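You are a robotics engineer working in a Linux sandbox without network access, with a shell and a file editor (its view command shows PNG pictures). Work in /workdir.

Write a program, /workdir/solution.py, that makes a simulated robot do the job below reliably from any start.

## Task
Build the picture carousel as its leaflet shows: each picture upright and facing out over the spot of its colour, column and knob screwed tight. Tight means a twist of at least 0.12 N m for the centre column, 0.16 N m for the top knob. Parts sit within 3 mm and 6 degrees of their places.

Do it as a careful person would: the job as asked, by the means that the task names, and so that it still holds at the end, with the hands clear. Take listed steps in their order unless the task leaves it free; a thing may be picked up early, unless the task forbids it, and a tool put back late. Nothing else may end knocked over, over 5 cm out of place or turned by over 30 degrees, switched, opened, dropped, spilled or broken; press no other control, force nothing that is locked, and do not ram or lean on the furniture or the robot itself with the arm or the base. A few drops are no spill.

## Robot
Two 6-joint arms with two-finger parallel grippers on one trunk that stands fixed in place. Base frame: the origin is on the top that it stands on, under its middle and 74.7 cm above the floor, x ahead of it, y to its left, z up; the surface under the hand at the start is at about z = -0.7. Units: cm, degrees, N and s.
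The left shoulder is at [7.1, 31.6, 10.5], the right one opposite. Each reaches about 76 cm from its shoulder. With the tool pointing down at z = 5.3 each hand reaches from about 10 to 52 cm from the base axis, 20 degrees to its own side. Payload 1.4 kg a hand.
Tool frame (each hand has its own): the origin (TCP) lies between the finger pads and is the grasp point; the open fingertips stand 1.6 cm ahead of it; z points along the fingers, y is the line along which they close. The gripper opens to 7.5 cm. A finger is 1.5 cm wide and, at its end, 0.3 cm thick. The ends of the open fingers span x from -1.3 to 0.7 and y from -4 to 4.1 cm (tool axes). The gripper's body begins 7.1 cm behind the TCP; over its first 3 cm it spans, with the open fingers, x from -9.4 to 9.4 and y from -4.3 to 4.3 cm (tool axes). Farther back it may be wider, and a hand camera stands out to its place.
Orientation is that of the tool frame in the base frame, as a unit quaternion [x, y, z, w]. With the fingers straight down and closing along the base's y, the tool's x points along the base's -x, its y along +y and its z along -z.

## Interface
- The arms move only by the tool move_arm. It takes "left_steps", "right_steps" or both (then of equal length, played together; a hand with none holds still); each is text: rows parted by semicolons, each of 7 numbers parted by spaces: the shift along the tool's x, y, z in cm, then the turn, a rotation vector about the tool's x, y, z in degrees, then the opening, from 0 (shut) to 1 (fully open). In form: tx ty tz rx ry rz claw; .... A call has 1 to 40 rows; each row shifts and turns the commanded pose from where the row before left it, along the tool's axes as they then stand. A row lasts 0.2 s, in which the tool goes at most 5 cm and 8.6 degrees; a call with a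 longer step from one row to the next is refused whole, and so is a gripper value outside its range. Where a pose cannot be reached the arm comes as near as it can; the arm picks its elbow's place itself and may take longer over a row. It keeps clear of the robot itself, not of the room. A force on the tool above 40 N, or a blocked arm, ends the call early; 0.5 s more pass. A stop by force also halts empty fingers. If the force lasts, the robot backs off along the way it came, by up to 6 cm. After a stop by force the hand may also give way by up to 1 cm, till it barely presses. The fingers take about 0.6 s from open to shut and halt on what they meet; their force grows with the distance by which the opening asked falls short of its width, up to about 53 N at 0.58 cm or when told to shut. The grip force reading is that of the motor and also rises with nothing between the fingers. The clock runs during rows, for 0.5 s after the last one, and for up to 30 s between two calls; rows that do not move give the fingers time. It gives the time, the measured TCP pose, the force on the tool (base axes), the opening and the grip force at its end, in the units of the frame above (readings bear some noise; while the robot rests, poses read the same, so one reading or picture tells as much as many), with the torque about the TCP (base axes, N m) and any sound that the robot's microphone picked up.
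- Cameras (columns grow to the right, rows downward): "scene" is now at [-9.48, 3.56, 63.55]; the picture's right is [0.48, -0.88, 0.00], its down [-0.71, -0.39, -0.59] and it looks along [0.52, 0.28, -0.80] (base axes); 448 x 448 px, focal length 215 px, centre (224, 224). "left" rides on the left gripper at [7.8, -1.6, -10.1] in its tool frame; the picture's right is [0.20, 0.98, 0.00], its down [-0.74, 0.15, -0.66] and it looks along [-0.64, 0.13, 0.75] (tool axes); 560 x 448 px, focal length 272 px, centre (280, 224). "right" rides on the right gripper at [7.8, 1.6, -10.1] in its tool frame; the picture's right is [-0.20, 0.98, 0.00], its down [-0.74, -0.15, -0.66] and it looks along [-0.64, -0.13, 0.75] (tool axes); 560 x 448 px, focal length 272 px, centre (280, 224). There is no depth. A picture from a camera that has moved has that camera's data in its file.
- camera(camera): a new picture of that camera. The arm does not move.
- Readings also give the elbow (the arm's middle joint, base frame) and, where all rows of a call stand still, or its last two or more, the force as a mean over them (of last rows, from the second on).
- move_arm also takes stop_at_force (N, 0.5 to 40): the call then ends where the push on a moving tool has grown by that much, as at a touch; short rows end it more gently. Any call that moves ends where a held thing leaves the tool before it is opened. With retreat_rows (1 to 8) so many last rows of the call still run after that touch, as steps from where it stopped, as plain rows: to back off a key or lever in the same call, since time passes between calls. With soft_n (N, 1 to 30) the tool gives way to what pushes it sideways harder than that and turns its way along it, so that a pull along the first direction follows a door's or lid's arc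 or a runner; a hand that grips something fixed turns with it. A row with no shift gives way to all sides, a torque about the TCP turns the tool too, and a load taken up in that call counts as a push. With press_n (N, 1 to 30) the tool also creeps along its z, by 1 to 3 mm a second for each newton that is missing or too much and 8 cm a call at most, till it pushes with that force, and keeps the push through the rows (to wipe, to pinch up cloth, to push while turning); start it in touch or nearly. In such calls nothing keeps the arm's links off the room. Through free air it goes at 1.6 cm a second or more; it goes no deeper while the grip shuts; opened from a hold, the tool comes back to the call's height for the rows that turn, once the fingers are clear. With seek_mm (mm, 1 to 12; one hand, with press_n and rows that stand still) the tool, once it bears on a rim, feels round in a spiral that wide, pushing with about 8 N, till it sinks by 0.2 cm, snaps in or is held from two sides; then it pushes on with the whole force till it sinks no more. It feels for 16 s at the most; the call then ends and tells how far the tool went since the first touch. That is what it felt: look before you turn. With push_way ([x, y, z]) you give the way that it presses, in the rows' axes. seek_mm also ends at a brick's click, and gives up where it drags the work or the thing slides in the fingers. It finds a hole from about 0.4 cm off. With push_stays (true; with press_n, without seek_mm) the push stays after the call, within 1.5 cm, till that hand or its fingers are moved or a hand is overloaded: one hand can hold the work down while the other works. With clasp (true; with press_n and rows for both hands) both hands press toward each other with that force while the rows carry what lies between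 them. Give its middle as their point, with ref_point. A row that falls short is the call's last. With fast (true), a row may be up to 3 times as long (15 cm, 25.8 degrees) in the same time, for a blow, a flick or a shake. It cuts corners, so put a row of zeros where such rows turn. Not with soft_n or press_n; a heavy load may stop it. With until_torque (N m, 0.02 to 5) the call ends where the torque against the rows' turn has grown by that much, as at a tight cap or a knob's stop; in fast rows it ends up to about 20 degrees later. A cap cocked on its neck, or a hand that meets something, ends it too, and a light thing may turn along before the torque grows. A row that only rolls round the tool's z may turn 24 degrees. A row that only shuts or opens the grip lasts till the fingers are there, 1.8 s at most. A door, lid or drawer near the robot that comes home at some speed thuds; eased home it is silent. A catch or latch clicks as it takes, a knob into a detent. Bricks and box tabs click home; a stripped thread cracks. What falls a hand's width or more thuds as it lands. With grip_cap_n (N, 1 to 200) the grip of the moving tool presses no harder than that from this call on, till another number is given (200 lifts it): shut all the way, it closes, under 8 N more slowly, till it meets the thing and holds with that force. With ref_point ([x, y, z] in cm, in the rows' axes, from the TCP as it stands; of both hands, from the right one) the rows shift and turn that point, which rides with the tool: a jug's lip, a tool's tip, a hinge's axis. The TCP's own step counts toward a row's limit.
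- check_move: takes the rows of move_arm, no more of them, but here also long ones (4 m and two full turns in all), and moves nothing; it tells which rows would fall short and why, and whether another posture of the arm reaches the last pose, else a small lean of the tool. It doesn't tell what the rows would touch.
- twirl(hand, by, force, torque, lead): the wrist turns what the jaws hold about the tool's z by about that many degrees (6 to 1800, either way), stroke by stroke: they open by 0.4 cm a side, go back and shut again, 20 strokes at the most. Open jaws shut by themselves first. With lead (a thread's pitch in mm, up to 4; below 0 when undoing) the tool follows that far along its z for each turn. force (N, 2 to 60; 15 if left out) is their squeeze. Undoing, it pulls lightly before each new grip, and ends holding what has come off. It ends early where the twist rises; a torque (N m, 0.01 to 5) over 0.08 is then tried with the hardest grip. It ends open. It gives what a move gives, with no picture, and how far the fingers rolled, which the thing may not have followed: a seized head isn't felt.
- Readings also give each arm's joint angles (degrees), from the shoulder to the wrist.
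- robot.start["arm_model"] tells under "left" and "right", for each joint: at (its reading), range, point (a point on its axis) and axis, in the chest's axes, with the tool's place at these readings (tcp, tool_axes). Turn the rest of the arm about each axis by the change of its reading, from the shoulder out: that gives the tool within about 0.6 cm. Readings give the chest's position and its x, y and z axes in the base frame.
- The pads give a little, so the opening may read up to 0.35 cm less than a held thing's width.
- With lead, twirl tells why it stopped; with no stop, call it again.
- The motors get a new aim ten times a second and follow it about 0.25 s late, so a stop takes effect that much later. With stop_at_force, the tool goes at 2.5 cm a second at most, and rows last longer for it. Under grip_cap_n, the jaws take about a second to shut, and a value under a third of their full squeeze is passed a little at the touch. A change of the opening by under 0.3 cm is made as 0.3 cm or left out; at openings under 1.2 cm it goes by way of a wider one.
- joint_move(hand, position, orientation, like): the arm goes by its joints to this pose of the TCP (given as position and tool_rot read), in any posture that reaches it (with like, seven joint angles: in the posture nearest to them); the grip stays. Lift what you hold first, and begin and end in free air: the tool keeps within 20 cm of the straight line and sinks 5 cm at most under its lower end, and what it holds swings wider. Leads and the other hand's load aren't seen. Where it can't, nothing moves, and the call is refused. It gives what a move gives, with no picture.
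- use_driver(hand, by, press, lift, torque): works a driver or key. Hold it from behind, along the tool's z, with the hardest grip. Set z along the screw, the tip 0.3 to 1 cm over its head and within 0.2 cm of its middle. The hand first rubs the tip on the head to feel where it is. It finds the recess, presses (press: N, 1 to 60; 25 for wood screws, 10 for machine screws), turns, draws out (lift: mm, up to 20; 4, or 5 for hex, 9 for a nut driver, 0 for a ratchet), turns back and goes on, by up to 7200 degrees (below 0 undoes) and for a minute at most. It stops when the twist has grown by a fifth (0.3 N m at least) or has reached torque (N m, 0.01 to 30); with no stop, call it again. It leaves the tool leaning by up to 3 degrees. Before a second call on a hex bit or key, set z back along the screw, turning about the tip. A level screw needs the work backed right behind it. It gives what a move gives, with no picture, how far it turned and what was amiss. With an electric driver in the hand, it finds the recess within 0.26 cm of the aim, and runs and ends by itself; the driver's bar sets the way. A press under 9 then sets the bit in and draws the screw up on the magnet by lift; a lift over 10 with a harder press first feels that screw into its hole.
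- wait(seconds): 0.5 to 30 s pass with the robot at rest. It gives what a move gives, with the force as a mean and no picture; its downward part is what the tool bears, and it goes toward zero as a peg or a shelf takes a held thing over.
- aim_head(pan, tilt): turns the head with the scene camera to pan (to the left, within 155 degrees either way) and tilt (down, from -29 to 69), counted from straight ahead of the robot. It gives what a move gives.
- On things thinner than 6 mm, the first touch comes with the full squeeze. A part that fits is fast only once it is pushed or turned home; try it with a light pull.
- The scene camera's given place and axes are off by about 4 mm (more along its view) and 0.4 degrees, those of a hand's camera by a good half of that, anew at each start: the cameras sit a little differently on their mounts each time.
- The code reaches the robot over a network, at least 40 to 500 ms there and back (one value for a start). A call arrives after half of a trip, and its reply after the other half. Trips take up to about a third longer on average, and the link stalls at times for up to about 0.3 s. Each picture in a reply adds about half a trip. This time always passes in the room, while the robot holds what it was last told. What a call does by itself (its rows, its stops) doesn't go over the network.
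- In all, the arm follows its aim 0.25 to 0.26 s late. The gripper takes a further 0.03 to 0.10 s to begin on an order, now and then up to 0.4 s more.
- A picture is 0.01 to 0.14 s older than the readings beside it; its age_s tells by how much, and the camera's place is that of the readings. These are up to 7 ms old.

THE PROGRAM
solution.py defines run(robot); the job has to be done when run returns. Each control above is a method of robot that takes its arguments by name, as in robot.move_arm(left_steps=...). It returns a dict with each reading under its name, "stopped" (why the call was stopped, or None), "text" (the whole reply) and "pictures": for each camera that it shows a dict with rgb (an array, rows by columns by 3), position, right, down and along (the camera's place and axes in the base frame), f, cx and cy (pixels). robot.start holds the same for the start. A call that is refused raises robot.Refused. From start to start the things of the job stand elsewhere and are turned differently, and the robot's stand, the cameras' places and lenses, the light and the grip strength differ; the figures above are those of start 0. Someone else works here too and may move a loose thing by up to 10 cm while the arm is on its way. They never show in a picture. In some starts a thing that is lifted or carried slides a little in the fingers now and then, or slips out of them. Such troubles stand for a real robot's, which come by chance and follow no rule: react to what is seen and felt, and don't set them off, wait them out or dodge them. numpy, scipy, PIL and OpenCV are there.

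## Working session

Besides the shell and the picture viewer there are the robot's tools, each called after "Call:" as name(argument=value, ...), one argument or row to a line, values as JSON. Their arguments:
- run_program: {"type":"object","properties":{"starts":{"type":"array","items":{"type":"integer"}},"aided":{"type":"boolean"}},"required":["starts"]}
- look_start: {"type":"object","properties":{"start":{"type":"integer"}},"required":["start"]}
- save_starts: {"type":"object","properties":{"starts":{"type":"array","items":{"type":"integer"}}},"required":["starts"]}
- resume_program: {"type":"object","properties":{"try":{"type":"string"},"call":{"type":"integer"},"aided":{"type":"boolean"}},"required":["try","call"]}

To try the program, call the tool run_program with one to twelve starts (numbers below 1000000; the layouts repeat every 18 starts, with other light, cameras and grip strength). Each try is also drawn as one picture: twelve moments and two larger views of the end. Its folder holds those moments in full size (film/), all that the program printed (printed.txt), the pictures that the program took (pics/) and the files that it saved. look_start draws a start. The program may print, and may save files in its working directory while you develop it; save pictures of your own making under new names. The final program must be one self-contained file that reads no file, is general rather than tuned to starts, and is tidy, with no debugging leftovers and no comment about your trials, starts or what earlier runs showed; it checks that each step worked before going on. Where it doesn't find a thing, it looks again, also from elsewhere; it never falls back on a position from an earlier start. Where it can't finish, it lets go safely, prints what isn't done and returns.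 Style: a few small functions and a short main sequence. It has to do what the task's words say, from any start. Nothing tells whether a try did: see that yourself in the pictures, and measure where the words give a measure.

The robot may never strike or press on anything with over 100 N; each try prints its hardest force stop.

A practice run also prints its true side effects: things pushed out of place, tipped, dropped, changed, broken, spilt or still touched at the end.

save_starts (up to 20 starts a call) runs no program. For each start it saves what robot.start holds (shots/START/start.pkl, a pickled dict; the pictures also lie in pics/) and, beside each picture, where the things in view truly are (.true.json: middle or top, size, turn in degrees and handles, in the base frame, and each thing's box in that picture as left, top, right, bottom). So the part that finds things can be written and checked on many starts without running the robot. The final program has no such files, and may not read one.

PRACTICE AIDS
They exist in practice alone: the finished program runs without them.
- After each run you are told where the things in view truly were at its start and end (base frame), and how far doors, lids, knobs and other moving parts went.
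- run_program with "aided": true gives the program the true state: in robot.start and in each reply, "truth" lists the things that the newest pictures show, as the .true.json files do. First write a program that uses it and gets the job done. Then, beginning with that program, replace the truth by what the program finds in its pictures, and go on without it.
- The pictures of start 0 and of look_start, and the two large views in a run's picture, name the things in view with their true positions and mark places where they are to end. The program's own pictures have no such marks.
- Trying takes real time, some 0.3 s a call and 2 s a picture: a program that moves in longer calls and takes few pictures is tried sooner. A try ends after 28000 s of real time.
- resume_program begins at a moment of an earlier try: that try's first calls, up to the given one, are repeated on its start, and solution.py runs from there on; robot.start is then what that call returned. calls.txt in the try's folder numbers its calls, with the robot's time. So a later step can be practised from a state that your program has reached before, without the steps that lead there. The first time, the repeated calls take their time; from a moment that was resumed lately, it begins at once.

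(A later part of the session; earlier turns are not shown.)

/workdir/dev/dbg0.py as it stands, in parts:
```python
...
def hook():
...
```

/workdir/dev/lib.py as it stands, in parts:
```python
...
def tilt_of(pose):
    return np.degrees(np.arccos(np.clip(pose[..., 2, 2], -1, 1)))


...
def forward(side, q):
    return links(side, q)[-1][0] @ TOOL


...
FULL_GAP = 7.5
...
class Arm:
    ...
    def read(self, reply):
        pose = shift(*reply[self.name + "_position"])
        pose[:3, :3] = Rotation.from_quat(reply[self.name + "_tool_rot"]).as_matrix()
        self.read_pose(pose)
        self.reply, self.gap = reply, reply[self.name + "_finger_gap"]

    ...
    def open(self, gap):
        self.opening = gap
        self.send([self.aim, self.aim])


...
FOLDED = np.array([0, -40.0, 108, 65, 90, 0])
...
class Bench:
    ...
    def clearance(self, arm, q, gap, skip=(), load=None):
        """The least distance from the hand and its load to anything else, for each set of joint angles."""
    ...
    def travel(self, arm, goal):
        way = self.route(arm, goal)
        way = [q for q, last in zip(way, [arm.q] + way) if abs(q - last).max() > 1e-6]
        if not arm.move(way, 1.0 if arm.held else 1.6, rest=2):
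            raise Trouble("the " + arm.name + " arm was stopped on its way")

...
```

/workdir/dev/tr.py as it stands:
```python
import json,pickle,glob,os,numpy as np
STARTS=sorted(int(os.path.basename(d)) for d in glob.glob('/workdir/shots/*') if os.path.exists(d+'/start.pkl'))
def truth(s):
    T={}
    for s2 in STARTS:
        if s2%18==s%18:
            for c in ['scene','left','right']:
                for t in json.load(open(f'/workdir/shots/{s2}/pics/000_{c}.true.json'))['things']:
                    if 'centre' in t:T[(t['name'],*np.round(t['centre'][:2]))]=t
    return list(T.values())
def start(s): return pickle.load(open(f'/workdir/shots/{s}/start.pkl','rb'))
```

```bash
cd /workdir; cat src/f_cell.py src/g_hand.py
```

```text
# ---------------------------------------------------------------- the bench

# A paint is a middle and a spread of log(red / green), log(blue / green) and log(brightness).
BLACK = (-0.03, 0.05, -1.5), (0.1, 0.1, 0.35)
PLATE_WOOD = (0.31, -0.22, -1.0), (0.1, 0.15, 0.5)
ROD_WOOD = (0.42, -0.55, -1.9), (0.18, 0.35, 0.6)
PURPLE = (0.22, 0.34, -1.0), (0.12, 0.14, 0.5)
BLUE = (-0.27, 0.27, -1.0), (0.12, 0.12, 0.35)
NOWHERE = shift(0, 0, -500)
FOLDED = np.array([0, -40.0, 108, 65, 90, 0])


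def standing(slide, turn):
    """The doubt about a thing that stands flat on its support."""
    return [slide, slide, 0.01, 0.05, 0.05, turn]


def sliding(slide, turn):
    return [slide, slide, 0, 0, 0, turn]


def level(pose, z):
    return shift(pose[0, 3], pose[1, 3], z) @ rot("z", yaw_of(pose))


class Bench:
    """The robot and the kit: where everything is, and how the arms get round it."""

    def __init__(self, robot):
        self.robot, self.belief, self.parts = robot, Belief(), []
        self.arms = [Arm(robot, self.belief, name) for name in MOUNTS]
        self.head = Frame(self.belief, None, np.eye(4), np.zeros(6))
        self.backdrop = np.array([0, 0, 0, 100.0])
        self.foot, self.turntable = self.add("foot", FOOT), self.add("turntable", TURNTABLE)
        self.column, self.roof = self.add("column", COLUMN), self.add("roof", ROOF)
        self.tray, self.post_rack = self.add("tray", TRAY), self.add("post rack", POST_RACK)
        self.picture_rack = self.add("picture rack", PICTURE_RACK)
        self.glides = [self.add("glide", GLIDE, self.tray, shift(0, y, 0.4)) for y in (7.7, 4.1, 0.5)]
        self.collar = self.add("collar", COLLAR, self.tray, shift(0, -3.3, 0.4))
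        self.knob = self.add("knob", KNOB, self.tray, shift(0, -7.3, 0.4))
        self.posts = [self.add("post", POST, self.post_rack, shift(x, y, 0.6) @ rot("z", -60))
                      for x in (-2.4, 2.4) for y in (-4.8, 0, 4.8)]
        self.pictures = [self.add("picture", PICTURE, self.picture_rack, shift(x, y, 0.4) @ rot("z", -90))
                         for x in (-6.2, 0, 6.2) for y in (-4.4, 4.4)]
        self.looks = {self.picture_rack: (PURPLE, 6, 3), self.turntable: (PLATE_WOOD, 0.4, 4), self.roof: (PLATE_WOOD, 0.4, 4),
                      self.post_rack: (ROD_WOOD, 5, 4), self.foot: (BLACK, 1, 3), self.tray: (BLUE, 0.4, 3),
                      self.column: (ROD_WOOD, 3.5, 0.8)}  # paint, its height and its size

    def add(self, name, shape, parent=None, local=NOWHERE):
        self.parts.append(Part(self.belief, name, shape, parent, local, standing(0.05, 1)))
        return self.parts[-1]

    def other(self, arm):
        return self.arms[arm is self.arms[0]]

    def covered(self, points, camera):
        eye, own = camera.pose()[:3, 3], [arm for arm in self.arms if arm is camera.parent]
        covered = hidden(points, eye, np.concatenate([thing.solids() for thing in self.parts + own]))
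        for centres, radii in [arm.balls() for arm in self.arms if arm not in own]:
            rays = unit(points - eye)
            along = np.clip((centres - eye) @ rays.T, 0, norm(points - eye, axis=1))
            covered |= (norm(eye + along[..., None] * rays - centres[:, None], axis=2) < radii[:, None]).any(0)
        return covered

    def look(self, arm):
        return View(arm.picture(), arm.camera, self.covered)

    def overview(self):
        picture = self.robot.camera(camera="scene")["pictures"]["scene"]
        self.head.put(None, shift(0, 0, 0.5) @ camera_pose(picture), [0.4, 0.5, 0.7, 0.4, 0.4, 0.4])
        return View(picture, self.head, self.covered)

    def spot(self, view, part):
        """Looks for a part all over the bench: fits it wherever its colour shows, and keeps the best fit."""
        paint, height, size = self.looks[part]
        part.put(None, NOWHERE, np.zeros(6))
        places = at_height(np.mgrid[4:90:1.0, -75:105:1.0].reshape(2, -1).T, height)
        places = places[view.shows(places) & (places @ self.backdrop[:3] + self.backdrop[3] > -3)]
        likeness, finds = view.likeness(paint, places, size), []
        for _ in range(5):
            place, colour = places[likeness.argmax()], likeness.max()
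            likeness[norm(places - place, axis=1) < 3 + size] = 0
            part.put(None, shift(*place[:2]), standing(1 + 0.7 * size, part.shape.period / 4))
            for _ in range(2):
                share, measurement = view.match(part)
                if measurement:
                    part.put(None, level(part.local @ to_pose(measurement[0]), 0), standing(0.7, 4))
            seen = view.shows(apply(part.local, part.shape.edges[part.shape.edges[:, 3, 2] > 0.9, 0])).mean()
            finds.append((share * min(1, seen / 0.5) + 0.3 * colour, part.local))
        pose = max(finds, key=lambda find: find[0])[1]
        part.put(None, shift(*pose[:3, 3]) @ rot("z", wrap(yaw_of(pose), part.shape.period)), standing(1.5, 8))
        return view.fit(part, 0.35)

    def clearance(self, arm, q, gap, skip=(), load=None):
        """The least distance from the hand and its load to anything else, for each set of joint angles."""
        centres, radii = arm.hand_balls(q, gap)
        if load is not None:
            centres, radii = np.concatenate([centres, apply(arm.pose(q), load)], -2), np.r_[radii, np.full(len(load), 0.1)]
        solids = np.concatenate([part.solids() for part in self.parts if part not in skip and part is not arm.held])
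        distance = (centres @ solids[..., :3].reshape(-1, 3).T + solids[..., 3].ravel()).reshape(*centres.shape[:-1], -1, 16).max(-1).min(-1)
        distance = np.minimum(distance, np.minimum(centres[..., 2], centres @ self.backdrop[:3] + self.backdrop[3])) - radii
        limbs, sizes = arm.limb_balls(q)
        own = norm(centres[..., None, :] - limbs[..., None, :7, :], axis=-1) - radii[:, None] - sizes[:7] - 0.7
        least = np.minimum(distance.min(-1), own.min((-1, -2)))
        if self.other(arm) in skip:
            return least
        others, other_radii = self.other(arm).balls()
        apart = norm(np.concatenate([centres, limbs], -2)[..., None, :] - others, axis=-1) - np.r_[radii, sizes][:, None] - other_radii - 1.2
        return np.minimum(least, apart.min((-1, -2)))

    def route(self, arm, goal):
        """A clear way to the goal: the shoulder lifts the arm as far as needed, and lowers it again."""
        load = load_of(arm.held, inv(arm.pose()) @ arm.held.pose()) if arm.held else None
        lifts = sorted([(a, b) for a in (0, 9, 18, 28, 42) for b in (0, 9, 18, 28, 42)], key=sum)
        ways = [[arm.q - a * SHOULDER, goal - b * SHOULDER] for a, b in lifts]
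        ways += [[way[0], np.r_[arm.q[0], FOLDED[1:]], np.r_[goal[0], FOLDED[1:]], way[1]] for way in ways]
        for margin in (2.0, 0.8):
            for way in ways:
                path = np.concatenate([np.linspace(a, b, int(abs(b - a).max() / 2.5) + 2) for a, b in zip(way, way[1:])])
                if path[:, 1].min() > LOWEST[1] and self.clearance(arm, path, arm.opening, load=load).min() > margin:
                    return way + [goal]
        raise Trouble("there is no clear way for the " + arm.name + " arm")

    def travel(self, arm, goal):
        way = self.route(arm, goal)
        way = [q for q, last in zip(way, [arm.q] + way) if abs(q - last).max() > 1e-6]
        if not arm.move(way, 1.0 if arm.held else 1.6, rest=2):
            raise Trouble("the " + arm.name + " arm was stopped on its way")

    def park(self, arm):
        """Folds the arm and swings it out of the way, as far as the backdrop allows."""
        for heading in (-120, -70, 0):
            goal = np.r_[heading, FOLDED[1:]]
            if self.clearance(arm, np.linspace(FOLDED, goal, 12), FULL_GAP).min() > 5 or heading == 0:
                if abs(goal - arm.q).max() > 4:
                    self.travel(arm, goal)
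                return


def load_of(part, pose):
    """Points that stand for a part with this pose in the hand."""
    return apply(pose, part.shape.edges[::len(part.shape.edges) // 50 + 1, 0])


def effort(q):
    """How awkward these joint angles are; without end beyond the joints' ranges."""
    cost = (q[..., 5] / 100) ** 2 + ((q[..., 4] - 90) / 45) ** 2 + np.exp((q[..., 3] - HIGHEST[3]) / 2) + np.exp((LOWEST[2] - q[..., 2]) / 6)
    return np.where(((q > LOWEST) & (q < HIGHEST)).all(-1), cost, np.inf)


def lifted(arm, q, height):
    """The joint angles from which the shoulder alone lowers the tool by this height to q."""
    return q - np.multiply.outer(np.degrees(np.divide(height, norm(forward(arm.side, q)[:2, 3]) - 2)), SHOULDER)


def viewpoint(bench, arm, point, used, distance=14):
    """Joint angles from which the hand's camera sees the point, unlike those used before; or None."""
    heading = np.degrees(np.arctan2(*(point - arm.base.pose()[:3, 3])[1::-1]))
    turn, pitch, roll = np.mgrid[-40:41:20, 10:61:10, -60:61:30].reshape(3, -1)
    q = arm.solve(shift(*point) @ rot("z", heading + turn) @ rot("y", 180 - pitch) @ rot("z", roll) @ shift(-1, 0, -distance))
    cost = 0.5 * effort(q) + (pitch / 45) ** 2
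    for before in used:
        cost += 1.5 * np.exp(-(((q - before)[:, 3:] / [40, 25, 60]) ** 2).sum(1))
    for best in np.argsort(cost)[:np.isfinite(cost).sum()]:
        if bench.clearance(arm, lifted(arm, q[best], [0, 4]), FULL_GAP, [bench.other(arm)]).min() > 2.5:
            return q[best]
    return None


def set_backdrop(bench, ahead):
    """The leaflet and the wall stand just behind the tray and the post rack, leaning back."""
    normal = bench.tray.pose()[:3, 0]
    foot = max(part.pose()[:3, 3] @ normal for part in ahead) + 5.5
    bench.backdrop = np.r_[0.26 * UP - 0.966 * normal, 0.966 * foot]


def survey(bench):
    """Finds the kit with the scene camera, first only as much of it as is needed to park the arms."""
    view = bench.overview()
    if bench.spot(view, bench.picture_rack) and bench.spot(view, bench.tray):
        set_backdrop(bench, [bench.tray])
    for arm in bench.arms:
        arm.move([arm.q - 15 * SHOULDER, np.r_[arm.q[0], FOLDED[1:]]], 1.6)
        arm.get_in_step()
        bench.park(arm)
    view = bench.overview()
    for part in bench.looks:
        if not bench.spot(view, part):
            raise Trouble(f"the {part.name} is not to be seen")
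    set_backdrop(bench, [bench.tray, bench.post_rack])


def calibrate(bench, arm):
    """Looks at the large parts from varied postures, which teaches the filter the arm's errors."""
    large = [bench.turntable, bench.foot, bench.roof, bench.picture_rack, bench.post_rack, bench.tray]
    near = sorted(large[:4], key=lambda part: norm((part.pose() - arm.base.pose())[:2, 3]))
    used = []
    for part in [near[0], near[0], near[1], near[0], near[2], near[1], near[0]]:
        q = viewpoint(bench, arm, part.pose()[:3, 3] + UP * (5 if part is bench.picture_rack else 1), used)
        if q is not None:
            used.append(q)
            bench.travel(arm, q)
            view = bench.look(arm)
            if view.fit(part, 0.5):
                for other in large:
                    if other is not part and view.shows(apply(other.pose(), other.shape.edges[:, 0])).mean() > 0.35:
                        view.fit(other, 0.5)
    bench.park(arm)


# ---------------------------------------------------------------- taking and placing

# For each part: its width in the fingers, the height of the fingertips on it, the length of finger that
# touches it, and the directions from which it can be taken.
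GRIPS = {"glide": (1.4, 0.45, 0.65, range(0, 360, 15)), "turntable": (2.8, 1.65, 1.5, range(0, 360, 15)),
         "column": (2.2, 4.7, 2.0, range(0, 360, 45)), "post": (1.9, 7.3, 2.0, range(30, 360, 60)),
         "picture": (0.3, 7.0, 1.6, (0, 180)), "roof": (3.0, 0.8, 1.0, range(0, 360, 15)),
         "collar": (2.2, 0.2, 0.7, range(0, 360, 15)), "knob": (2.6, 0.4, 1.4, range(0, 360, 15))}


def pad_of(part):
    """The point between the fingers, in the tool's frame, that holds this part."""
    length = GRIPS[part.name][2]
    return np.array([0.1 - 0.17 * length, 0, 1.55 - length / 2])


def grasp_of(part, direction, pitch):
    """The pose of the tool on the part."""
    _, tips, length, _ = GRIPS[part.name]
    height = tips + length / 2 * np.cos(np.radians(pitch)) + 0.6 * abs(np.sin(np.radians(pitch)))
    return shift(0, 0, height) @ rot("z", direction) @ rot("y", 180 - pitch) @ shift(*-pad_of(part))


def gap_for(part):
    return GRIPS[part.name][0] + 1.7


def is_free(bench, arm, q, part):
    skip = part.family() + [bench.other(arm)]
    return bench.clearance(arm, lifted(arm, q, [0.5, 3, 6]), gap_for(part), skip).min() > 0.15


def plan(bench, part, seats, depth):
    """The cheapest way to bring the part into one of the seats: cost, arm, grasp and the seat's number."""
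    direction, pitch = np.reshape(np.meshgrid(GRIPS[part.name][3], np.arange(-30, 70, 5)), (2, -1))
    grasps, plans = grasp_of(part, direction, pitch), []
    for arm in bench.arms:
        take = arm.solve(part.pose() @ grasps)
        give, above = [arm.solve(shift(0, 0, z) @ seats[:, None] @ grasps) for z in (0, depth)]
        cost = effort(take) + np.maximum(effort(give), effort(above)) + ((pitch - 12) / 25) ** 2
        for _ in range(400):
            seat, grasp = np.unravel_index(cost.argmin(), cost.shape)
            if not np.isfinite(cost[seat, grasp]):
                break
            if not is_free(bench, arm, take[grasp], part):
                cost[:, grasp] = np.inf
            elif not is_free(bench, arm, give[seat, grasp], part):
                cost[norm(give - give[seat, grasp], axis=-1) < 1] = np.inf
            else:
                plans.append((cost[seat, grasp], arm, grasps[grasp], seat))
                break
    return min(plans, key=lambda option: option[0], default=None)


def landing(arm, target, point):
    """Joint angles that bring a point of the tool to where it is at the target, using only base, shoulder and wrist.

    Also gives how far the point would land off if the base or the wrist stayed as they are.
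    """
    q, wanted = arm.q.copy(), apply(target, point)[0]
    for _ in range(4):
        place = apply(arm.pose(q), point)[0]
        ways = arm.joint_twists(q, place)[:3]
        q[[0, 1, 3]] += np.linalg.solve(ways[:, [0, 1, 3]], wanted - place)
    return q, abs(q - arm.q) * norm(ways - np.outer(ways[:, 1], ways[2] / ways[2, 1]), axis=0)


def line_up(bench, arm, sight, height, tolerance):
    """Hovers so that lowering the shoulder alone hits the target. `sight` looks and gives target and point."""
    for attempt in range(10):
        target, point = sight()
        hover = lifted(arm, arm.solve(target), height)
        if abs(hover - arm.q).max() > 1.8 and attempt < 4:
            arm.move([hover - 2 * SHOULDER, hover] if hover[1] - arm.q[1] < 2 else [hover], 0.5, rest=2)
            continue
        q, misses = landing(arm, target, point)
        if misses.max() < tolerance * (1 + max(0, attempt - 4) / 2):
            return np.where(SHOULDER, q, arm.q)
        arm.trim(q, misses > 0.8 * tolerance)
    raise Trouble("the " + arm.name + " hand could not be lined up")


def grip(arm, part):
    """Shuts the fingers on the part and checks that it is between them."""
    arm.open(0)
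    if abs(arm.gap + 0.1 - GRIPS[part.name][0]) > min(0.45, GRIPS[part.name][0] / 2):
        raise Trouble(f"the {part.name} is not in the fingers")


def take(bench, arm, part, grasp):
    def sight():
        view = bench.look(arm)
        for thing in [part.parent, part] if part.parent else [part]:
            thing.loosen(sliding(0.1, 1))
            seen = view.fit(thing)
        if not seen:
            raise Trouble(f"the {part.name} is not where it was")
        return part.pose() @ grasp, pad_of(part)

    bench.park(bench.other(arm))
    arm.opening = FULL_GAP * 0.75
    over = part.shape.edges[:, 0, 2].max() - GRIPS[part.name][1] + 1.0
    bench.travel(arm, lifted(arm, arm.solve(part.pose() @ grasp), over + 2))
    q = line_up(bench, arm, sight, over, 0.12)
    arm.open(gap_for(part))
    arm.move([q], 0.25, rest=2)
    grip(arm, part)
    hold(arm, part)


def hold(arm, part):
    """From here on the part rides with the hand, whose fingers have centred it."""
    arm.held = part
    arm.grip.put(arm, shift(*pad_of(part)), [0.1, 0.04, 0.1, 0.7, 1.5, 1.5])
    local = inv(arm.grip.pose()) @ part.pose()
    local[1, 3] -= apply(local, inv(local)[2, 3] * UP)[0, 1]
    part.put(arm.grip, local, np.zeros(6))


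def straight(arm, offset):
    """Joint angles along a straight shift of the tool from where it is."""
    shares = np.linspace(0, 1, int(norm(offset) / 1.5) + 2)[1:]
    return list(arm.solve(shift(*np.outer(offset, shares)) @ arm.pose()))


def offer(bench, arm, base, mouth, tolerance):
    """Brings the held part's underside to this pose on the base."""
    part = arm.held

    def sight():
        view = bench.look(arm)
        base.loosen(sliding(0.05, 0.5))
        if not view.fit(part, 0.3):
            raise Trouble(f"the {part.name} is not in the hand")
        if not view.fit(base):
            raise Trouble(f"the {base.name} is not where it was")
        in_hand = inv(arm.pose()) @ part.pose()
        return base.pose() @ mouth @ inv(in_hand), in_hand[:3, 3]

    bench.travel(arm, lifted(arm, arm.solve(base.pose() @ mouth @ inv(part.pose()) @ arm.pose()), 4))
    arm.move([line_up(bench, arm, sight, 1.0, tolerance)], 0.15, rest=2)


def press(arm, way, force, shake=0):
    """Goes along the way, then pushes down with this force, shaking the joints out of their friction."""
    q = way[-1]
    strain = arm.strain(q, arm.pose(q)[:3, 3], -force * UP)
    arm.move(way, 0.2, rest=0)
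    arm.send([arm.aim + strain] * 3)
    if shake:
        signs = np.array([[1, 1, -1, 1, 1, 1], [-1, 1, -1, 1, -1, -1], [-1, -1, 1, -1, -1, 1], [1, -1, 1, -1, 1, -1]] * shake)
        arm.send([q + strain + 1.3 * STICTION * sign for sign in signs] + [q + strain] * 2)


def let_go(bench, arm, base, seat, doubt):
    part, arm.held = arm.held, None
    arm.send([arm.q] * 2)
    arm.open(gap_for(part))
    part.put(base, seat, doubt)
    arm.move(straight(arm, (part.shape.edges[:, 0, 2].max() - GRIPS[part.name][1] + 2) * UP), 0.4)
```

```bash
cd /workdir; cat dev/dbg0.py dev/e7.py dev/mk.sh dev/fake.py dev/mont.py
```

```text
import pickle,sys,time
np.set_printoptions(precision=2,suppress=True,linewidth=200)
def overlay(view,parts,sc=1.5):
    im=cv2.resize((255*(view.rgb/255.)**.75).astype(np.uint8),None,fx=sc,fy=sc,interpolation=cv2.INTER_CUBIC)
    for p in parts:
        e=view.visible_edges(p)
        for u in view.project(apply(inv(view.camera.pose())@p.pose(),e[:,0])):
            cv2.circle(im,tuple((((u+.5)*sc-.5)*16).round().astype(int).tolist()),14,(0,255,255),-1,cv2.LINE_AA,4)
    return im
class Spy:
    def __init__(s,robot,n=0): s.r=robot;s.n=n;s.start=robot.start;s.Refused=robot.Refused;s.pics=0;s.truth=[];s.t=0
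    def __getattr__(s,k):
        if k.startswith('__'):raise AttributeError(k)
        f=getattr(s.r,k)
        def g(**kw):
            s.n+=1;r=f(**kw);s.t=r.get('time',s.t)
            if r.get('truth'):s.truth=r['truth']
            if k!='camera':
                for l in r['text'].split('\n'):
                    if l and not l.startswith(('time','left_','right_','chest','head')) and 'joints allow' not in l:print('   !',k,l)
            return r
        return g
    def __reduce__(s): return (int,())
DBG=dict(n=0)
def hook():
    sys.stdout=open('out.txt','w',buffering=1)
    i0,f0,m0=View.__init__,View.fit,View.match
    def init(s,*a):
        i0(s,*a);s.no=DBG['n'];DBG['n']+=1;s.done=[]
    def match(s,p):
        r=m0(s,p);s.last=r;return r
    def fit(s,p,*a):
        ok=f0(s,p,*a);s.done.append(p)
        print(f'    #{s.no} {p.name} {s.last[0]:.2f}{"" if ok else " NO"}',s.last[1][0] if s.last[1] else '')
        cv2.imwrite(f'o{s.no}.jpg',overlay(s,s.done)[::(1 if s.camera.parent is None else -1),::(1 if s.camera.parent is None else -1),::-1]);return ok
    View.__init__,View.fit,View.match=init,fit,match
    def wrapf(name,after):
        f=globals()[name]
        def g(*a,**k):
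            r=f(*a,**k);after(r,*a,**k);return r
        globals()[name]=g
    wrapf('landing',lambda r,arm,*a:print('   miss',r[1][[0,3]],'lag',arm.lag[[0,3]]))
    wrapf('plan',lambda r,b,p,*a,**k:print('PLAN',p.name,f't={b.robot.t} call={b.robot.n}',r and (round(r[0],2),r[1].name,'pitch',round(180-tilt_of(r[2])),r[1].solve(p.pose()@r[2]).round(),r[3])))
    wrapf('grip',lambda r,arm,p,*a,**k:print('   grip',arm.gap,'pad on part',apply(inv(p.pose())@arm.pose(),pad_of(p))[0]))
def true(b,p):
    c=apply(p.pose(),UP*(10.4 if p.name=='post' else 3 if p.name=='foot' else p.shape.edges[:,0,2].max())/2)[0]
    T=[t for t in b.robot.truth if p.name in t['name'] and 'centre' in t]
    if T:
        t=min(T,key=lambda t:norm(np.array(t['centre'])-c));print('   TRUE',p.name,t['centre'],t['yaw'],t['tilt'],t['foot_top_z'],'est',c,round(float(yaw_of(p.pose())),1),round(float(tilt_of(p.pose())),1))
def save(b,name,*extra):
    print('SAVE',name,'call',b.robot.n,'t',b.robot.t);pickle.dump((b,b.robot.n,extra),open(name+'.pkl','wb'))
class Unp(pickle.Unpickler):
    def find_class(s,m,n): return globals()[n] if n in globals() and not m.startswith(('numpy','builtins')) else super().find_class(m,n)
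def restore(robot,path):
    b,n,extra=Unp(open(path,'rb')).load();b.robot=robot and Spy(robot,n)
    for a in b.arms:a.robot=b.robot
    return b,extra
def where(tag,arm,base):
    print('  ',tag,to_twist(inv(base)@arm.held.pose()),'F',arm.reply[arm.name+'_contact_force'],'lag',arm.aim-arm.q)
def run(robot):
    hook();b=Bench(Spy(robot));survey(b)
    for a in b.arms: calibrate(b,a);print(a.offsets,to_twist(a.base.local))
    save(b,'cal')
    for k,(g,c) in enumerate(zip(b.glides,POCKETS)):
        seats=shift(*c,1.0)@rot('z',np.arange(0,360,15))
        _,arm,grasp,i=plan(b,g,b.foot.pose()@seats,.6)
        take(b,arm,g,grasp);arm.move(straight(arm,2*UP),.4)
        offer(b,arm,b.foot,shift(0,0,.6)@seats[i],.04);true(b,g);true(b,b.foot);S=b.foot.pose()@seats[i];where('mouth',arm,S)
        way=straight(arm,-(g.pose()[2,3]-.9)*UP)
        press(arm,way,4);where('press',arm,S);press(arm,way,8,2);where('shake',arm,S)
        let_go(b,arm,b.foot,seats[i],[.1,.1,.2,1,1,0]);v=b.look(arm);b.foot.loosen(sliding(.3,3));v.fit(b.foot);v.fit(g);true(b,g);true(b,b.foot)
    save(b,'glides')
    t=b.turntable;seats=shift(0,0,2.1)@rot('z',np.arange(0,360,15))
    _,arm,grasp,i=plan(b,t,b.foot.pose()@seats,1)
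    take(b,arm,t,grasp);arm.move(straight(arm,2*UP),.4)
    b.travel(arm,lifted(arm,arm.solve(b.foot.pose()@seats[i]@grasp),6));v=b.look(arm);v.fit(t);v.fit(b.foot);true(b,t)
cd /workdir/dev; cat ../src/[a-z]_*.py dbg0.py > lib.py
# kinematic stand-in for the robot: perfect arm, every fit succeeds without change
sys.path.insert(0,"/workdir/dev")
from tr import start as _start
class Fake:
    class Refused(Exception):pass
    def __init__(s,n):
        s.start=_start(n);s.r=dict(s.start,text='');s.T={}
        for h in MOUNTS:
            s.T[h]=shift(*s.r[h+'_position']);s.T[h][:3,:3]=Rotation.from_quat(s.r[h+'_tool_rot']).as_matrix()
    def reply(s):
        for h,T in s.T.items():s.r[h+'_position']=T[:3,3];s.r[h+'_tool_rot']=Rotation.from_matrix(T[:3,:3]).as_quat()
        return dict(s.r)
    def move_arm(s,**k):
        s.r['time']+=.7
        for h in MOUNTS:
            for row in filter(None,k.get(h+'_steps','').split(';')):
                v=np.array(row.split(),float);s.T[h]=s.T[h]@to_pose(v[:6]);s.r[h+'_finger_gap']=v[6]*7.5;s.r['time']+=.2
        return s.reply()
    def joint_move(s,**k):return s.reply()
    def camera(s,camera):
        p=dict(s.start['pictures'][camera])
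        if camera in MOUNTS:
            C=s.T[camera]@to_pose(MOUNTS[camera]);p.update(position=C[:3,3],right=C[:3,0],down=C[:3,1],along=C[:3,2],rgb=p['rgb'])
        return {'pictures':{camera:p}}
STICTION[:]=0
_m=View.match
View.match=lambda s,p:_m(s,p) if s.camera.parent is None else (.9,(np.zeros(6),np.zeros((6,6)),p.jacobian(),np.eye(6)))
def grip(arm,part,*a,**k): arm.open(0)
import sys,pickle,cv2,numpy as np,glob
run=glob.glob(f'/workdir/runs/{sys.argv[1]}*')[0]
idx=eval(sys.argv[2]);cols=int(sys.argv[3]);sc=float(sys.argv[4]);raw=len(sys.argv)>5
if raw:shots=pickle.load(open(run+'/log.pkl','rb'))[1]
ims=[]
for i in idx:
    im=(255*(shots[i]['rgb'][::-1,::-1,::-1]/255)**.7).astype(np.uint8) if raw else cv2.imread(f'{run}/o{i}.jpg')
    im=cv2.resize(im,(int(560*sc),int(448*sc)),interpolation=cv2.INTER_AREA if not raw else cv2.INTER_CUBIC)
    cv2.putText(im,f"{i}",(5,18),0,.6,(0,255,255),2);ims.append(im)
while len(ims)%cols: ims.append(ims[0]*0)
cv2.imwrite('/workdir/v/m.png',np.vstack([np.hstack(ims[i:i+cols]) for i in range(0,len(ims),cols)]))
```

```bash
cd /workdir; for s in 10 7 1; do echo == $s; ls runs/012_start$s; cat runs/012_start$s/out.txt; tail -n 8 runs/012_start$s/calls.txt | cut -c1-250; done
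```

```text
== 10
calls.txt
film
film.png
o0.jpg
o1.jpg
o10.jpg
o11.jpg
o12.jpg
o2.jpg
o3.jpg
o4.jpg
o5.jpg
o6.jpg
o7.jpg
o8.jpg
o9.jpg
out.txt
pics
printed.txt
solution.py
    #0 picture rack 0.74 [-0.    0.    0.27  0.12 -0.04 -0.01]
    #0 tray 0.73 [ 0.01 -0.    0.51 -0.05 -0.25 -0.02]
    #1 picture rack 0.73 [ 0.01 -0.    0.09  0.04 -0.71  0.02]
    #1 turntable 0.74 [ 0.01 -0.    0.1   0.04  0.25 -0.  ]
    #1 roof 0.84 [ 0.07  0.    0.45  0.04 -0.06  0.53]
    #1 post rack 0.59 [-0.02 -0.   -0.41 -0.09  0.01  0.05]
    #1 foot 0.86 [-0.    0.    0.19 -0.    0.02 -0.01]
    #1 tray 0.72 [ 0.12 -0.04  0.15 -0.   -0.19 -0.22]
    #1 column 0.65 [-0.24 -0.1  -0.64 -0.    0.02  1.65]
    #2 roof 0.65 [0.16 1.08 1.2  0.96 1.2  0.82]
    #2 turntable 0.20 NO [-0.12 -0.06  0.13 -0.97 -0.96  0.65]
    #2 post rack 0.56 [-0.24  0.61 -1.86  0.62  4.41  2.15]
    #3 roof 0.69 [0.07 0.47 0.09 0.23 0.1  0.58]
    #3 turntable 0.17 NO [-0.02  0.02  0.04  0.    0.01 -0.3 ]
    #3 post rack 0.66 [-0.04 -0.21 -0.17 -0.58 -0.15  0.11]
    #4 turntable 0.77 [ 0.07  0.05 -0.68 -0.51 -1.43 -0.48]
    #4 foot 0.73 [ 0.01  0.06 -0.16 -0.03 -0.33 -0.45]
    #4 tray 0.58 [ 0.19  0.57  0.64 -0.39 -0.54  0.53]
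    #5 roof 0.53 [-0.48  0.8  -0.5   0.5   0.64 -0.02]
    #5 turntable 0.73 [ 0.03 -0.13 -0.1  -0.62 -1.31  0.39]
    #5 post rack 0.61 [ 0.23 -0.04  0.13  0.03 -0.47  0.22]
    #5 tray 0.47 NO [ 0.08  0.04  0.09 -0.09 -0.14  0.1 ]
    #6 foot 0.65 [-1.61  0.27 -0.08 -0.97  1.76 -0.84]
    #6 picture rack 0.55 [-0.04 -0.33 -0.3   0.23  0.11 -0.66]
    #6 tray 0.50 NO [-0.04 -0.05  0.03 -0.06  0.03 -0.11]
    #7 turntable 0.46 NO [ 0.16  0.07  0.14 -0.43 -1.    0.01]
    #8 roof 0.52 [-0.23 -0.08 -0.16 -0.06  0.47  0.02]
    #8 turntable 0.62 [ 0.15 -0.11  0.11 -0.35 -0.13 -0.19]
    #8 foot 0.53 [-0.07 -0.1   0.05 -0.1   0.06 -0.06]
    #8 picture rack 0.50 [ 0.03 -0.41 -0.06 -0.06 -0.08  0.01]
    #8 post rack 0.65 [ 0.3  -0.33 -0.18 -0.04  0.12 -0.45]
    #8 tray 0.57 [-0.    0.04  0.02  0.07 -0.05 -0.08]
[ 0.8  -0.22 -3.06 -0.09  0.56 -1.13] [ 4.08 29.69 -0.85  0.19 -1.51 -0.36]
    #9 picture rack 0.76 [ 0.09  0.5  -0.5   0.63  0.46 -3.08]
    #9 post rack 0.55 [-0.25  0.03  0.31  0.2  -0.22  0.08]
    #9 tray 0.59 [-0.06  0.02  0.07 -0.11 -0.14  0.11]
    #10 picture rack 0.72 [-0.23  0.22 -0.09 -0.38  0.57 -0.12]
    #10 tray 0.61 [-0.01  0.1   0.13  0.   -0.22  0.04]
    #11 foot 0.72 [ 0.16 -0.06  0.42  0.29 -0.22  0.13]
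    #11 turntable 0.79 [ 0.    0.21 -0.14 -0.22  0.16  0.16]
    #12 picture rack 0.76 [ 0.24  0.05  0.03 -0.03 -0.49 -0.07]
    #12 post rack 0.60 [-0.49 -0.64  0.56  0.22 -0.09  0.23]
    #12 tray 0.55 [-0.07 -0.06  0.13 -0.07 -0.18  0.06]
   ! move_arm right hand out of reach, approached as far as the arm can: row 14 (row 14: the arm would meet the other arm; short by 6.7 cm and 9.0 degrees)
25 53.4 s camera
26 56.5 s move_arm
27 56.8 s camera
28 61.6 s move_arm
29 61.8 s camera
30 65.8 s move_arm
31 66.0 s camera
32 69.9 s move_arm
== 7
calls.txt
film
film.png
o0.jpg
o1.jpg
o10.jpg
o11.jpg
o12.jpg
o2.jpg
o3.jpg
o4.jpg
o5.jpg
o6.jpg
o7.jpg
o8.jpg
o9.jpg
out.txt
pics
printed.txt
solution.py
    #0 picture rack 0.71 [ 0.   -0.    0.48  0.01  0.2   0.02]
    #0 tray 0.75 [ 0.02 -0.    0.89 -0.04 -0.27 -0.06]
    #1 picture rack 0.57 [-0.22  0.02 -0.46 -0.12 -0.09 -0.02]
    #1 turntable 0.63 [ 0.04  0.02  0.95  0.02  0.09 -0.  ]
    #1 roof 0.83 [ 0.06  0.01  1.01  0.03 -0.09 -0.3 ]
    #1 post rack 0.57 [-0.01  0.01  0.28 -0.34 -0.18 -0.18]
    #1 foot 0.80 [-0.   -0.    0.53 -0.03 -0.    0.03]
    #1 tray 0.71 [-0.    0.    0.81 -0.04 -0.2   0.01]
    #1 column 0.66 [ 0.12  0.08 -2.28 -0.05  0.08 -2.88]
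    #2 roof 0.86 [ 0.47 -2.07  1.51 -2.33 -1.29  1.18]
    #2 turntable 0.24 NO [-0.09  0.08  0.14 -1.34  0.34  0.36]
    #2 foot 0.64 [-0.3   0.39 -0.47  1.5  -0.91  0.72]
    #2 post rack 0.69 [ 0.16  0.26 -0.62 -0.87  0.62  2.29]
    #3 roof 0.57 [-0.59 -0.34 -0.03 -0.01  0.2  -0.06]
    #3 turntable 0.83 [-0.24 -0.24 -0.52 -0.5  -0.91  0.46]
    #4 turntable 0.84 [-0.04 -0.12 -0.15 -1.16  0.02 -0.27]
    #4 foot 0.80 [ 0.33 -0.07  0.19 -0.33 -0.17  0.6 ]
    #4 tray 0.59 [-0.22  0.62  0.26 -0.18 -0.12  0.24]
    #5 roof 0.38 NO [ 0.   -0.18  0.11 -0.33 -0.03 -0.05]
    #6 foot 0.76 [-0.04 -0.03 -0.43 -0.05 -0.23  0.18]
    #6 picture rack 0.56 [ 0.69 -0.45 -0.21  0.06 -0.26 -0.11]
    #6 tray 0.53 [-0.19  0.07  0.1  -0.21 -0.12 -0.17]
    #7 turntable 0.76 [-0.05  0.21 -0.18  0.03  0.16  0.01]
    #7 foot 0.75 [ 0.07 -0.01  0.1  -0.21 -0.09  0.08]
    #7 picture rack 0.61 [ 0.13 -0.2  -0.02 -0.08  0.01 -0.03]
    #7 post rack 0.69 [ 0.32 -0.28 -0.13  0.03 -0.14 -0.04]
    #7 tray 0.57 [ 0.05 -0.12 -0.03  0.11 -0.01 -0.26]
    #8 roof 0.31 NO [ 0.06 -0.08  0.05 -0.14 -0.09  0.03]
[-0.13 -0.35  0.07  4.48 -0.76 -2.38] [ 6.7  30.32 -0.24  0.2  -0.67  0.06]
    #9 picture rack 0.76 [ 1.38  0.87  0.24  3.09 -2.07 -0.55]
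    #9 foot 0.68 [-0.52  0.15  0.5   0.4   0.45  0.52]
    #9 post rack 0.70 [-0.27 -0.6   0.08 -0.08  0.29 -0.13]
    #9 tray 0.57 [-0.02 -0.1   0.1  -0.06 -0.16  0.05]
    #10 picture rack 0.69 [ 0.49 -0.03 -0.19  0.17 -0.07 -0.34]
    #10 tray 0.57 [-0.14  0.02  0.08 -0.21 -0.11  0.08]
    #11 foot 0.75 [-0.61 -0.15 -0.18  0.    0.18  0.03]
    #11 turntable 0.81 [ 0.05  0.27 -0.    0.07 -0.08 -0.02]
    #12 picture rack 0.74 [ 0.39  0.04  0.03  0.   -0.54 -0.21]
    #12 post rack 0.62 [-0.61 -0.84  0.65  0.17 -0.1   0.2 ]
    #12 tray 0.67 [-0.11 -0.04  0.06  0.05 -0.05 -0.02]
   ! move_arm right hand out of reach, approached as far as the arm can: row 11 (row 11: the arm would meet the other arm; short by 3.8 cm and 5.0 degrees)
25 52.2 s camera
26 55.3 s move_arm
27 55.7 s camera
28 60.4 s move_arm
29 60.8 s camera
30 64.7 s move_arm
31 65.1 s camera
32 68.5 s move_arm
== 1
calls.txt
film
film.png
o0.jpg
o1.jpg
out.txt
pics
printed.txt
solution.py
    #0 picture rack 0.72 [-0.    0.    0.55 -0.15 -0.33  0.  ]
    #0 tray 0.72 [-0.01  0.    0.95 -0.05 -0.34 -0.04]
    #1 picture rack 0.73 [ 0.01 -0.    0.6  -0.14 -0.41  0.02]
    #1 turntable 0.32 NO [ 0.06 -0.22  0.24  0.02 -0.    2.11]
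1 0.1 s camera
2 4.0 s move_arm
3 5.0 s joint_move
4 7.3 s move_arm
5 9.3 s move_arm
6 10.3 s joint_move
7 13.3 s move_arm
8 13.6 s camera
```

View /workdir/runs/012_start10/film.png

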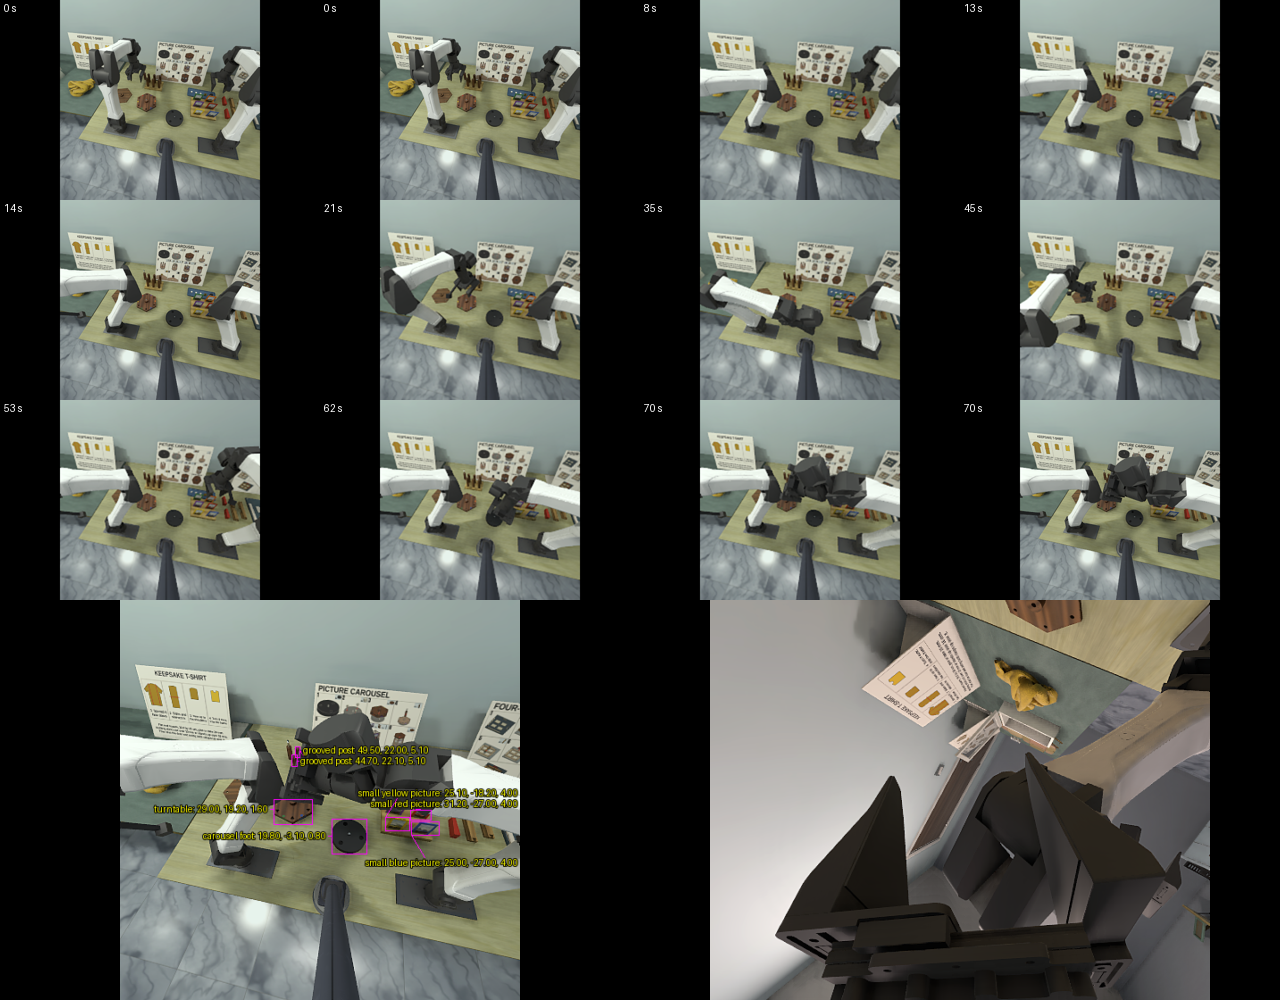

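View /workdir/runs/012_start1/o1.jpg

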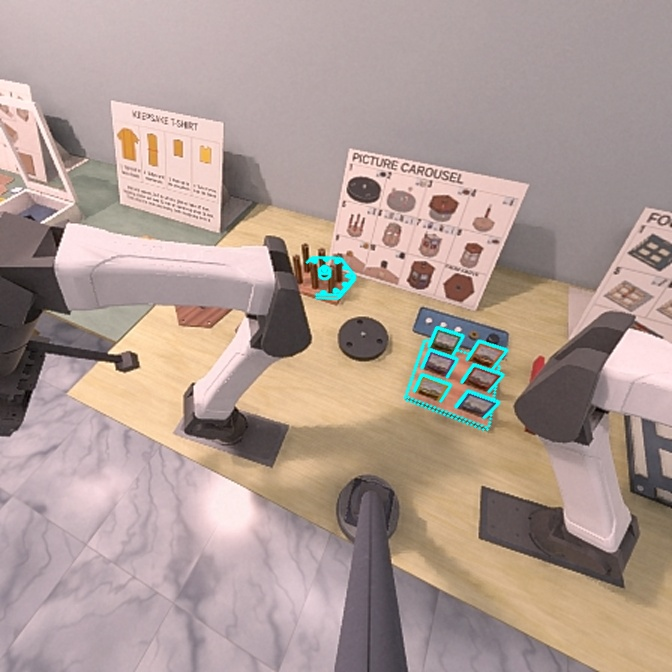

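```bash
cd /workdir; python3 - <<'E'
import re
s=open('src/f_cell.py').read()
s=s.replace('''FOLDED = np.array([0, -40.0, 108, 65, 90, 0])
''','''FOLDED, PARKED = np.array([0, -25.0, 95, 70, 90, 0]), np.array([0, 15.0, 65, 80, 90, 0])
''')
s=s.replace('''        for heading in (-120, -70, 0):
            goal = np.r_[heading, FOLDED[1:]]
            if self.clearance(arm, np.linspace(FOLDED, goal, 12), FULL_GAP).min() > 5 or heading == 0:
                if abs(goal - arm.q).max() > 4:
                    self.travel(arm, goal)
                return
''','''        for heading in (-125, -90, 0):
            goal = np.r_[heading, PARKED[1:]] if heading else FOLDED
            if self.clearance(arm, np.linspace(FOLDED, goal, 12), FULL_GAP).min() > 5 or heading == 0:
                if abs(goal - arm.q).max() > 4:
                    self.travel(arm, goal)
                return
''')
s=s.replace("- other_radii - 1.2","- other_radii - 3")
open('src/f_cell.py','w').write(s)
s=open('dev/dbg0.py').read()
s+='''def guarded(f):
    def run(robot):
        import traceback
        hook()
        try:f(robot)
        except Exception:print(''.join(traceback.format_exc().splitlines(True)[-12:]))
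    return run
'''
open('dev/dbg0.py','w').write(s)
s=open('dev/e7.py').read()
s=s.replace("def run(robot):\n    hook();","@guarded\ndef run(robot):\n    ")
open('dev/e7.py','w').write(s)
E
sh dev/mk.sh; cd dev; python3 - <<'E'
from lib import *
for q in (FOLDED,PARKED): print(forward(1,q)[:3,3],tilt_of(forward(1,q)))
import json,glob
from tr import *
E
cat tr.py; python3 /workdir/tab.py | head -12
```

```text
[23.89  0.   27.21] 140.0
[36.    0.   22.08] 160.0
import json,pickle,glob,os,numpy as np
STARTS=sorted(int(os.path.basename(d)) for d in glob.glob('/workdir/shots/*') if os.path.exists(d+'/start.pkl'))
def truth(s):
    T={}
    for s2 in STARTS:
        if s2%18==s%18:
            for c in ['scene','left','right']:
                for t in json.load(open(f'/workdir/shots/{s2}/pics/000_{c}.true.json'))['things']:
                    if 'centre' in t:T[(t['name'],*np.round(t['centre'][:2]))]=t
    return list(T.values())
def start(s): return pickle.load(open(f'/workdir/shots/{s}/start.pkl','rb'))
```

```bash
cd /workdir/dev; python3 - <<'E'
from tr import *
for s in range(18):
    T=truth(s);o=[]
    for k in ('foot','turntable','roof','column','post rack','tray','picture rack'):
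        t=[t for t in T if k in t['name']]
        o.append(f"{k[:4]}({t[0]['centre'][0]:.0f},{t[0]['centre'][1]:.0f})" if t else k[:4]+'?')
    print(s,*o)
print(set(t['name'] for t in truth(0)))
E
cd /workdir; cat dev/lib.py dev/e7.py > solution.py
```

```text
0 foot(24,12) turn(26,34) roof(24,56) colu(50,43) post? tray? pict?
1 foot(35,10) turn(31,33) roof? colu? post? tray? pict?
2 foot(24,17) turn(25,36) roof(28,59) colu? post? tray? pict?
3 foot(19,9) turn(30,31) roof(28,54) colu? post? tray? pict?
4 foot(28,30) turn(20,51) roof(15,74) colu(51,61) post? tray? pict?
5 foot(26,-0) turn(22,25) roof? colu? post? tray? pict?
6 foot(39,10) turn(23,31) roof? colu? post? tray? pict?
7 foot(23,-2) turn(25,19) roof? colu? post? tray? pict?
8 foot(23,12) turn(26,35) roof(26,59) colu? post? tray? pict?
9 foot(49,29) turn(36,44) roof(66,73) colu? post? tray? pict?
10 foot(20,-3) turn(29,19) roof? colu? post? tray? pict?
11 foot(33,39) turn(13,53) roof(17,78) colu(47,70) post? tray? pict?
12 foot(22,39) turn(11,61) roof(28,84) colu(34,72) post? tray? pict?
13 foot(29,8) turn(30,27) roof? colu? post? tray? pict?
14 foot(22,-20) turn(22,-0) roof? colu? post? tray? pict?
15 foot(16,12) turn(26,31) roof(12,53) colu? post? tray? pict?
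16 foot(26,-6) turn(17,14) roof? colu? post? tray? pict?
17 foot(33,-4) turn(15,15) roof? colu? post? tray? pict?
{'brass collar', 'carousel roof', 'small yellow picture', 'centre column', 'small blue picture', 'small green picture', 'turntable', 'small orange picture', 'small red picture', 'carousel foot', 'small purple picture', 'grooved post'}
```

Call:
run_program(
  starts=[10,1],
  aided=true,
)

```text
start 10: the program ran to its end; ended at 87 s after 38 calls; force stops 0; side effects: none; picture: runs/013_start10/film.png
truly, at the start (base frame, cm): carousel foot middle [19.8, -3.1, 0.8], turned -66.0 degrees; nylon glide middle [45.4, -14.7, 0.3], turned 86.0 degrees; nylon glide middle [45.1, -18.3, 0.3], turned 86.0 degrees; nylon glide middle [44.9, -21.9, 0.3], turned 86.0 degrees; turntable middle [29.0, 19.2, 1.6], turned 13.0 degrees; grooved post middle [44.7, 22.1, 5.1], turned -60.0 degrees; grooved post middle [44.6, 17.3, 5.1], turned -60.0 degrees; grooved post middle [44.6, 12.5, 5.1], turned -60.0 degrees; grooved post middle [49.5, 22.0, 5.1], turned -60.0 degrees; grooved post middle [49.4, 17.2, 5.1], turned -60.0 degrees; grooved post middle [49.4, 12.4, 5.1], turned -60.0 degrees; small red picture middle [31.2, -27.0, 4.0], turned -90.0 degrees; small yellow picture middle [25.1, -18.2, 4.0], turned -90.0 degrees; small green picture middle [37.5, -18.3, 4.0], turned -90.0 degrees; small blue picture middle [25.0, -27.0, 4.0], turned -90.0 degrees; small orange picture middle [37.4, -27.1, 4.0], turned -90.0 degrees
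truly, at the end (base frame, cm): carousel foot middle [19.8, -3.1, 0.8], turned -66.0 degrees; nylon glide middle [45.4, -14.7, 0.3], turned 86.0 degrees; nylon glide middle [45.1, -18.3, 0.3], turned 86.0 degrees; nylon glide middle [44.9, -21.9, 0.3], turned 86.0 degrees; turntable middle [29.0, 19.2, 1.6], turned 13.0 degrees; grooved post middle [44.7, 22.1, 5.1], turned -60.0 degrees; grooved post middle [44.6, 17.3, 5.1], turned -60.0 degrees; grooved post middle [44.6, 12.5, 5.1], turned -60.0 degrees; grooved post middle [49.5, 22.0, 5.1], turned -60.0 degrees; grooved post middle [49.4, 17.2, 5.1], turned -60.0 degrees; grooved post middle [49.4, 12.4, 5.1], turned -60.0 degrees; small red picture middle [31.2, -27.0, 4.0], turned -90.0 degrees; small yellow picture middle [25.1, -18.2, 4.0], turned -90.0 degrees; small green picture middle [37.5, -18.3, 4.0], turned -90.0 degrees; small blue picture middle [25.0, -27.0, 4.0], turned -90.0 degrees; small orange picture middle [37.4, -27.1, 4.0], turned -90.0 degrees

start 1: the program ran to its end; ended at 76 s after 38 calls; force stops 0; side effects: none; picture: runs/013_start1/film.png
truly, at the start (base frame, cm): carousel foot middle [35.1, 10.1, 1.1], turned -65.0 degrees; nylon glide middle [44.6, -7.9, 0.6], turned 85.0 degrees; nylon glide middle [44.3, -11.5, 0.6], turned 85.0 degrees; turntable middle [30.6, 32.6, 1.9], turned -10.0 degrees; grooved post middle [47.9, 31.2, 5.4], turned -66.0 degrees; grooved post middle [47.3, 26.5, 5.4], turned -66.0 degrees; grooved post middle [46.8, 21.7, 5.4], turned -66.0 degrees; grooved post middle [52.6, 30.7, 5.4], turned -66.0 degrees; grooved post middle [52.1, 25.9, 5.4], turned -66.0 degrees; grooved post middle [51.6, 21.2, 5.4],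 turned -66.0 degrees; small red picture middle [29.3, -16.2, 4.4], turned -96.0 degrees; small yellow picture middle [24.2, -6.7, 4.4], turned -96.0 degrees; small green picture middle [36.5, -8.1, 4.4], turned -96.0 degrees; small blue picture middle [23.2, -15.5, 4.4], turned -96.0 degrees; small orange picture middle [35.5, -16.9, 4.4], turned -96.0 degrees; small purple picture middle [30.3, -7.4, 4.4], turned -96.0 degrees
truly, at the end (base frame, cm): carousel foot middle [35.1, 10.1, 1.1], turned -65.0 degrees; turntable middle [30.6, 32.6, 1.9], turned -10.0 degrees; grooved post middle [47.9, 31.2, 5.4], turned -66.0 degrees; grooved post middle [47.3, 26.5, 5.4], turned -66.0 degrees; grooved post middle [46.8, 21.7, 5.4], turned -66.0 degrees; grooved post middle [52.6, 30.7, 5.4], turned -66.0 degrees; grooved post middle [52.1, 25.9, 5.4], turned -66.0 degrees; grooved post middle [51.6, 21.2, 5.4], turned -66.0 degrees; small red picture middle [29.3, -16.2, 4.4], turned -96.0 degrees; small yellow picture middle [24.2, -6.7, 4.4], turned -96.0 degrees; small green picture middle [36.5, -8.1, 4.4], turned -96.0 degrees; small blue picture middle [23.2, -15.5, 4.4], turned -96.0 degrees; small orange picture middle [35.5, -16.9, 4.4], turned -96.0 degrees; small purple picture middle [30.3, -7.4, 4.4], turned -96.0 degrees; carousel roof middle [33.7, 52.8, 0.6], turned -18.0 degrees; brass collar middle [43.9, -15.3, 0.5], turned 85.0 degrees
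```

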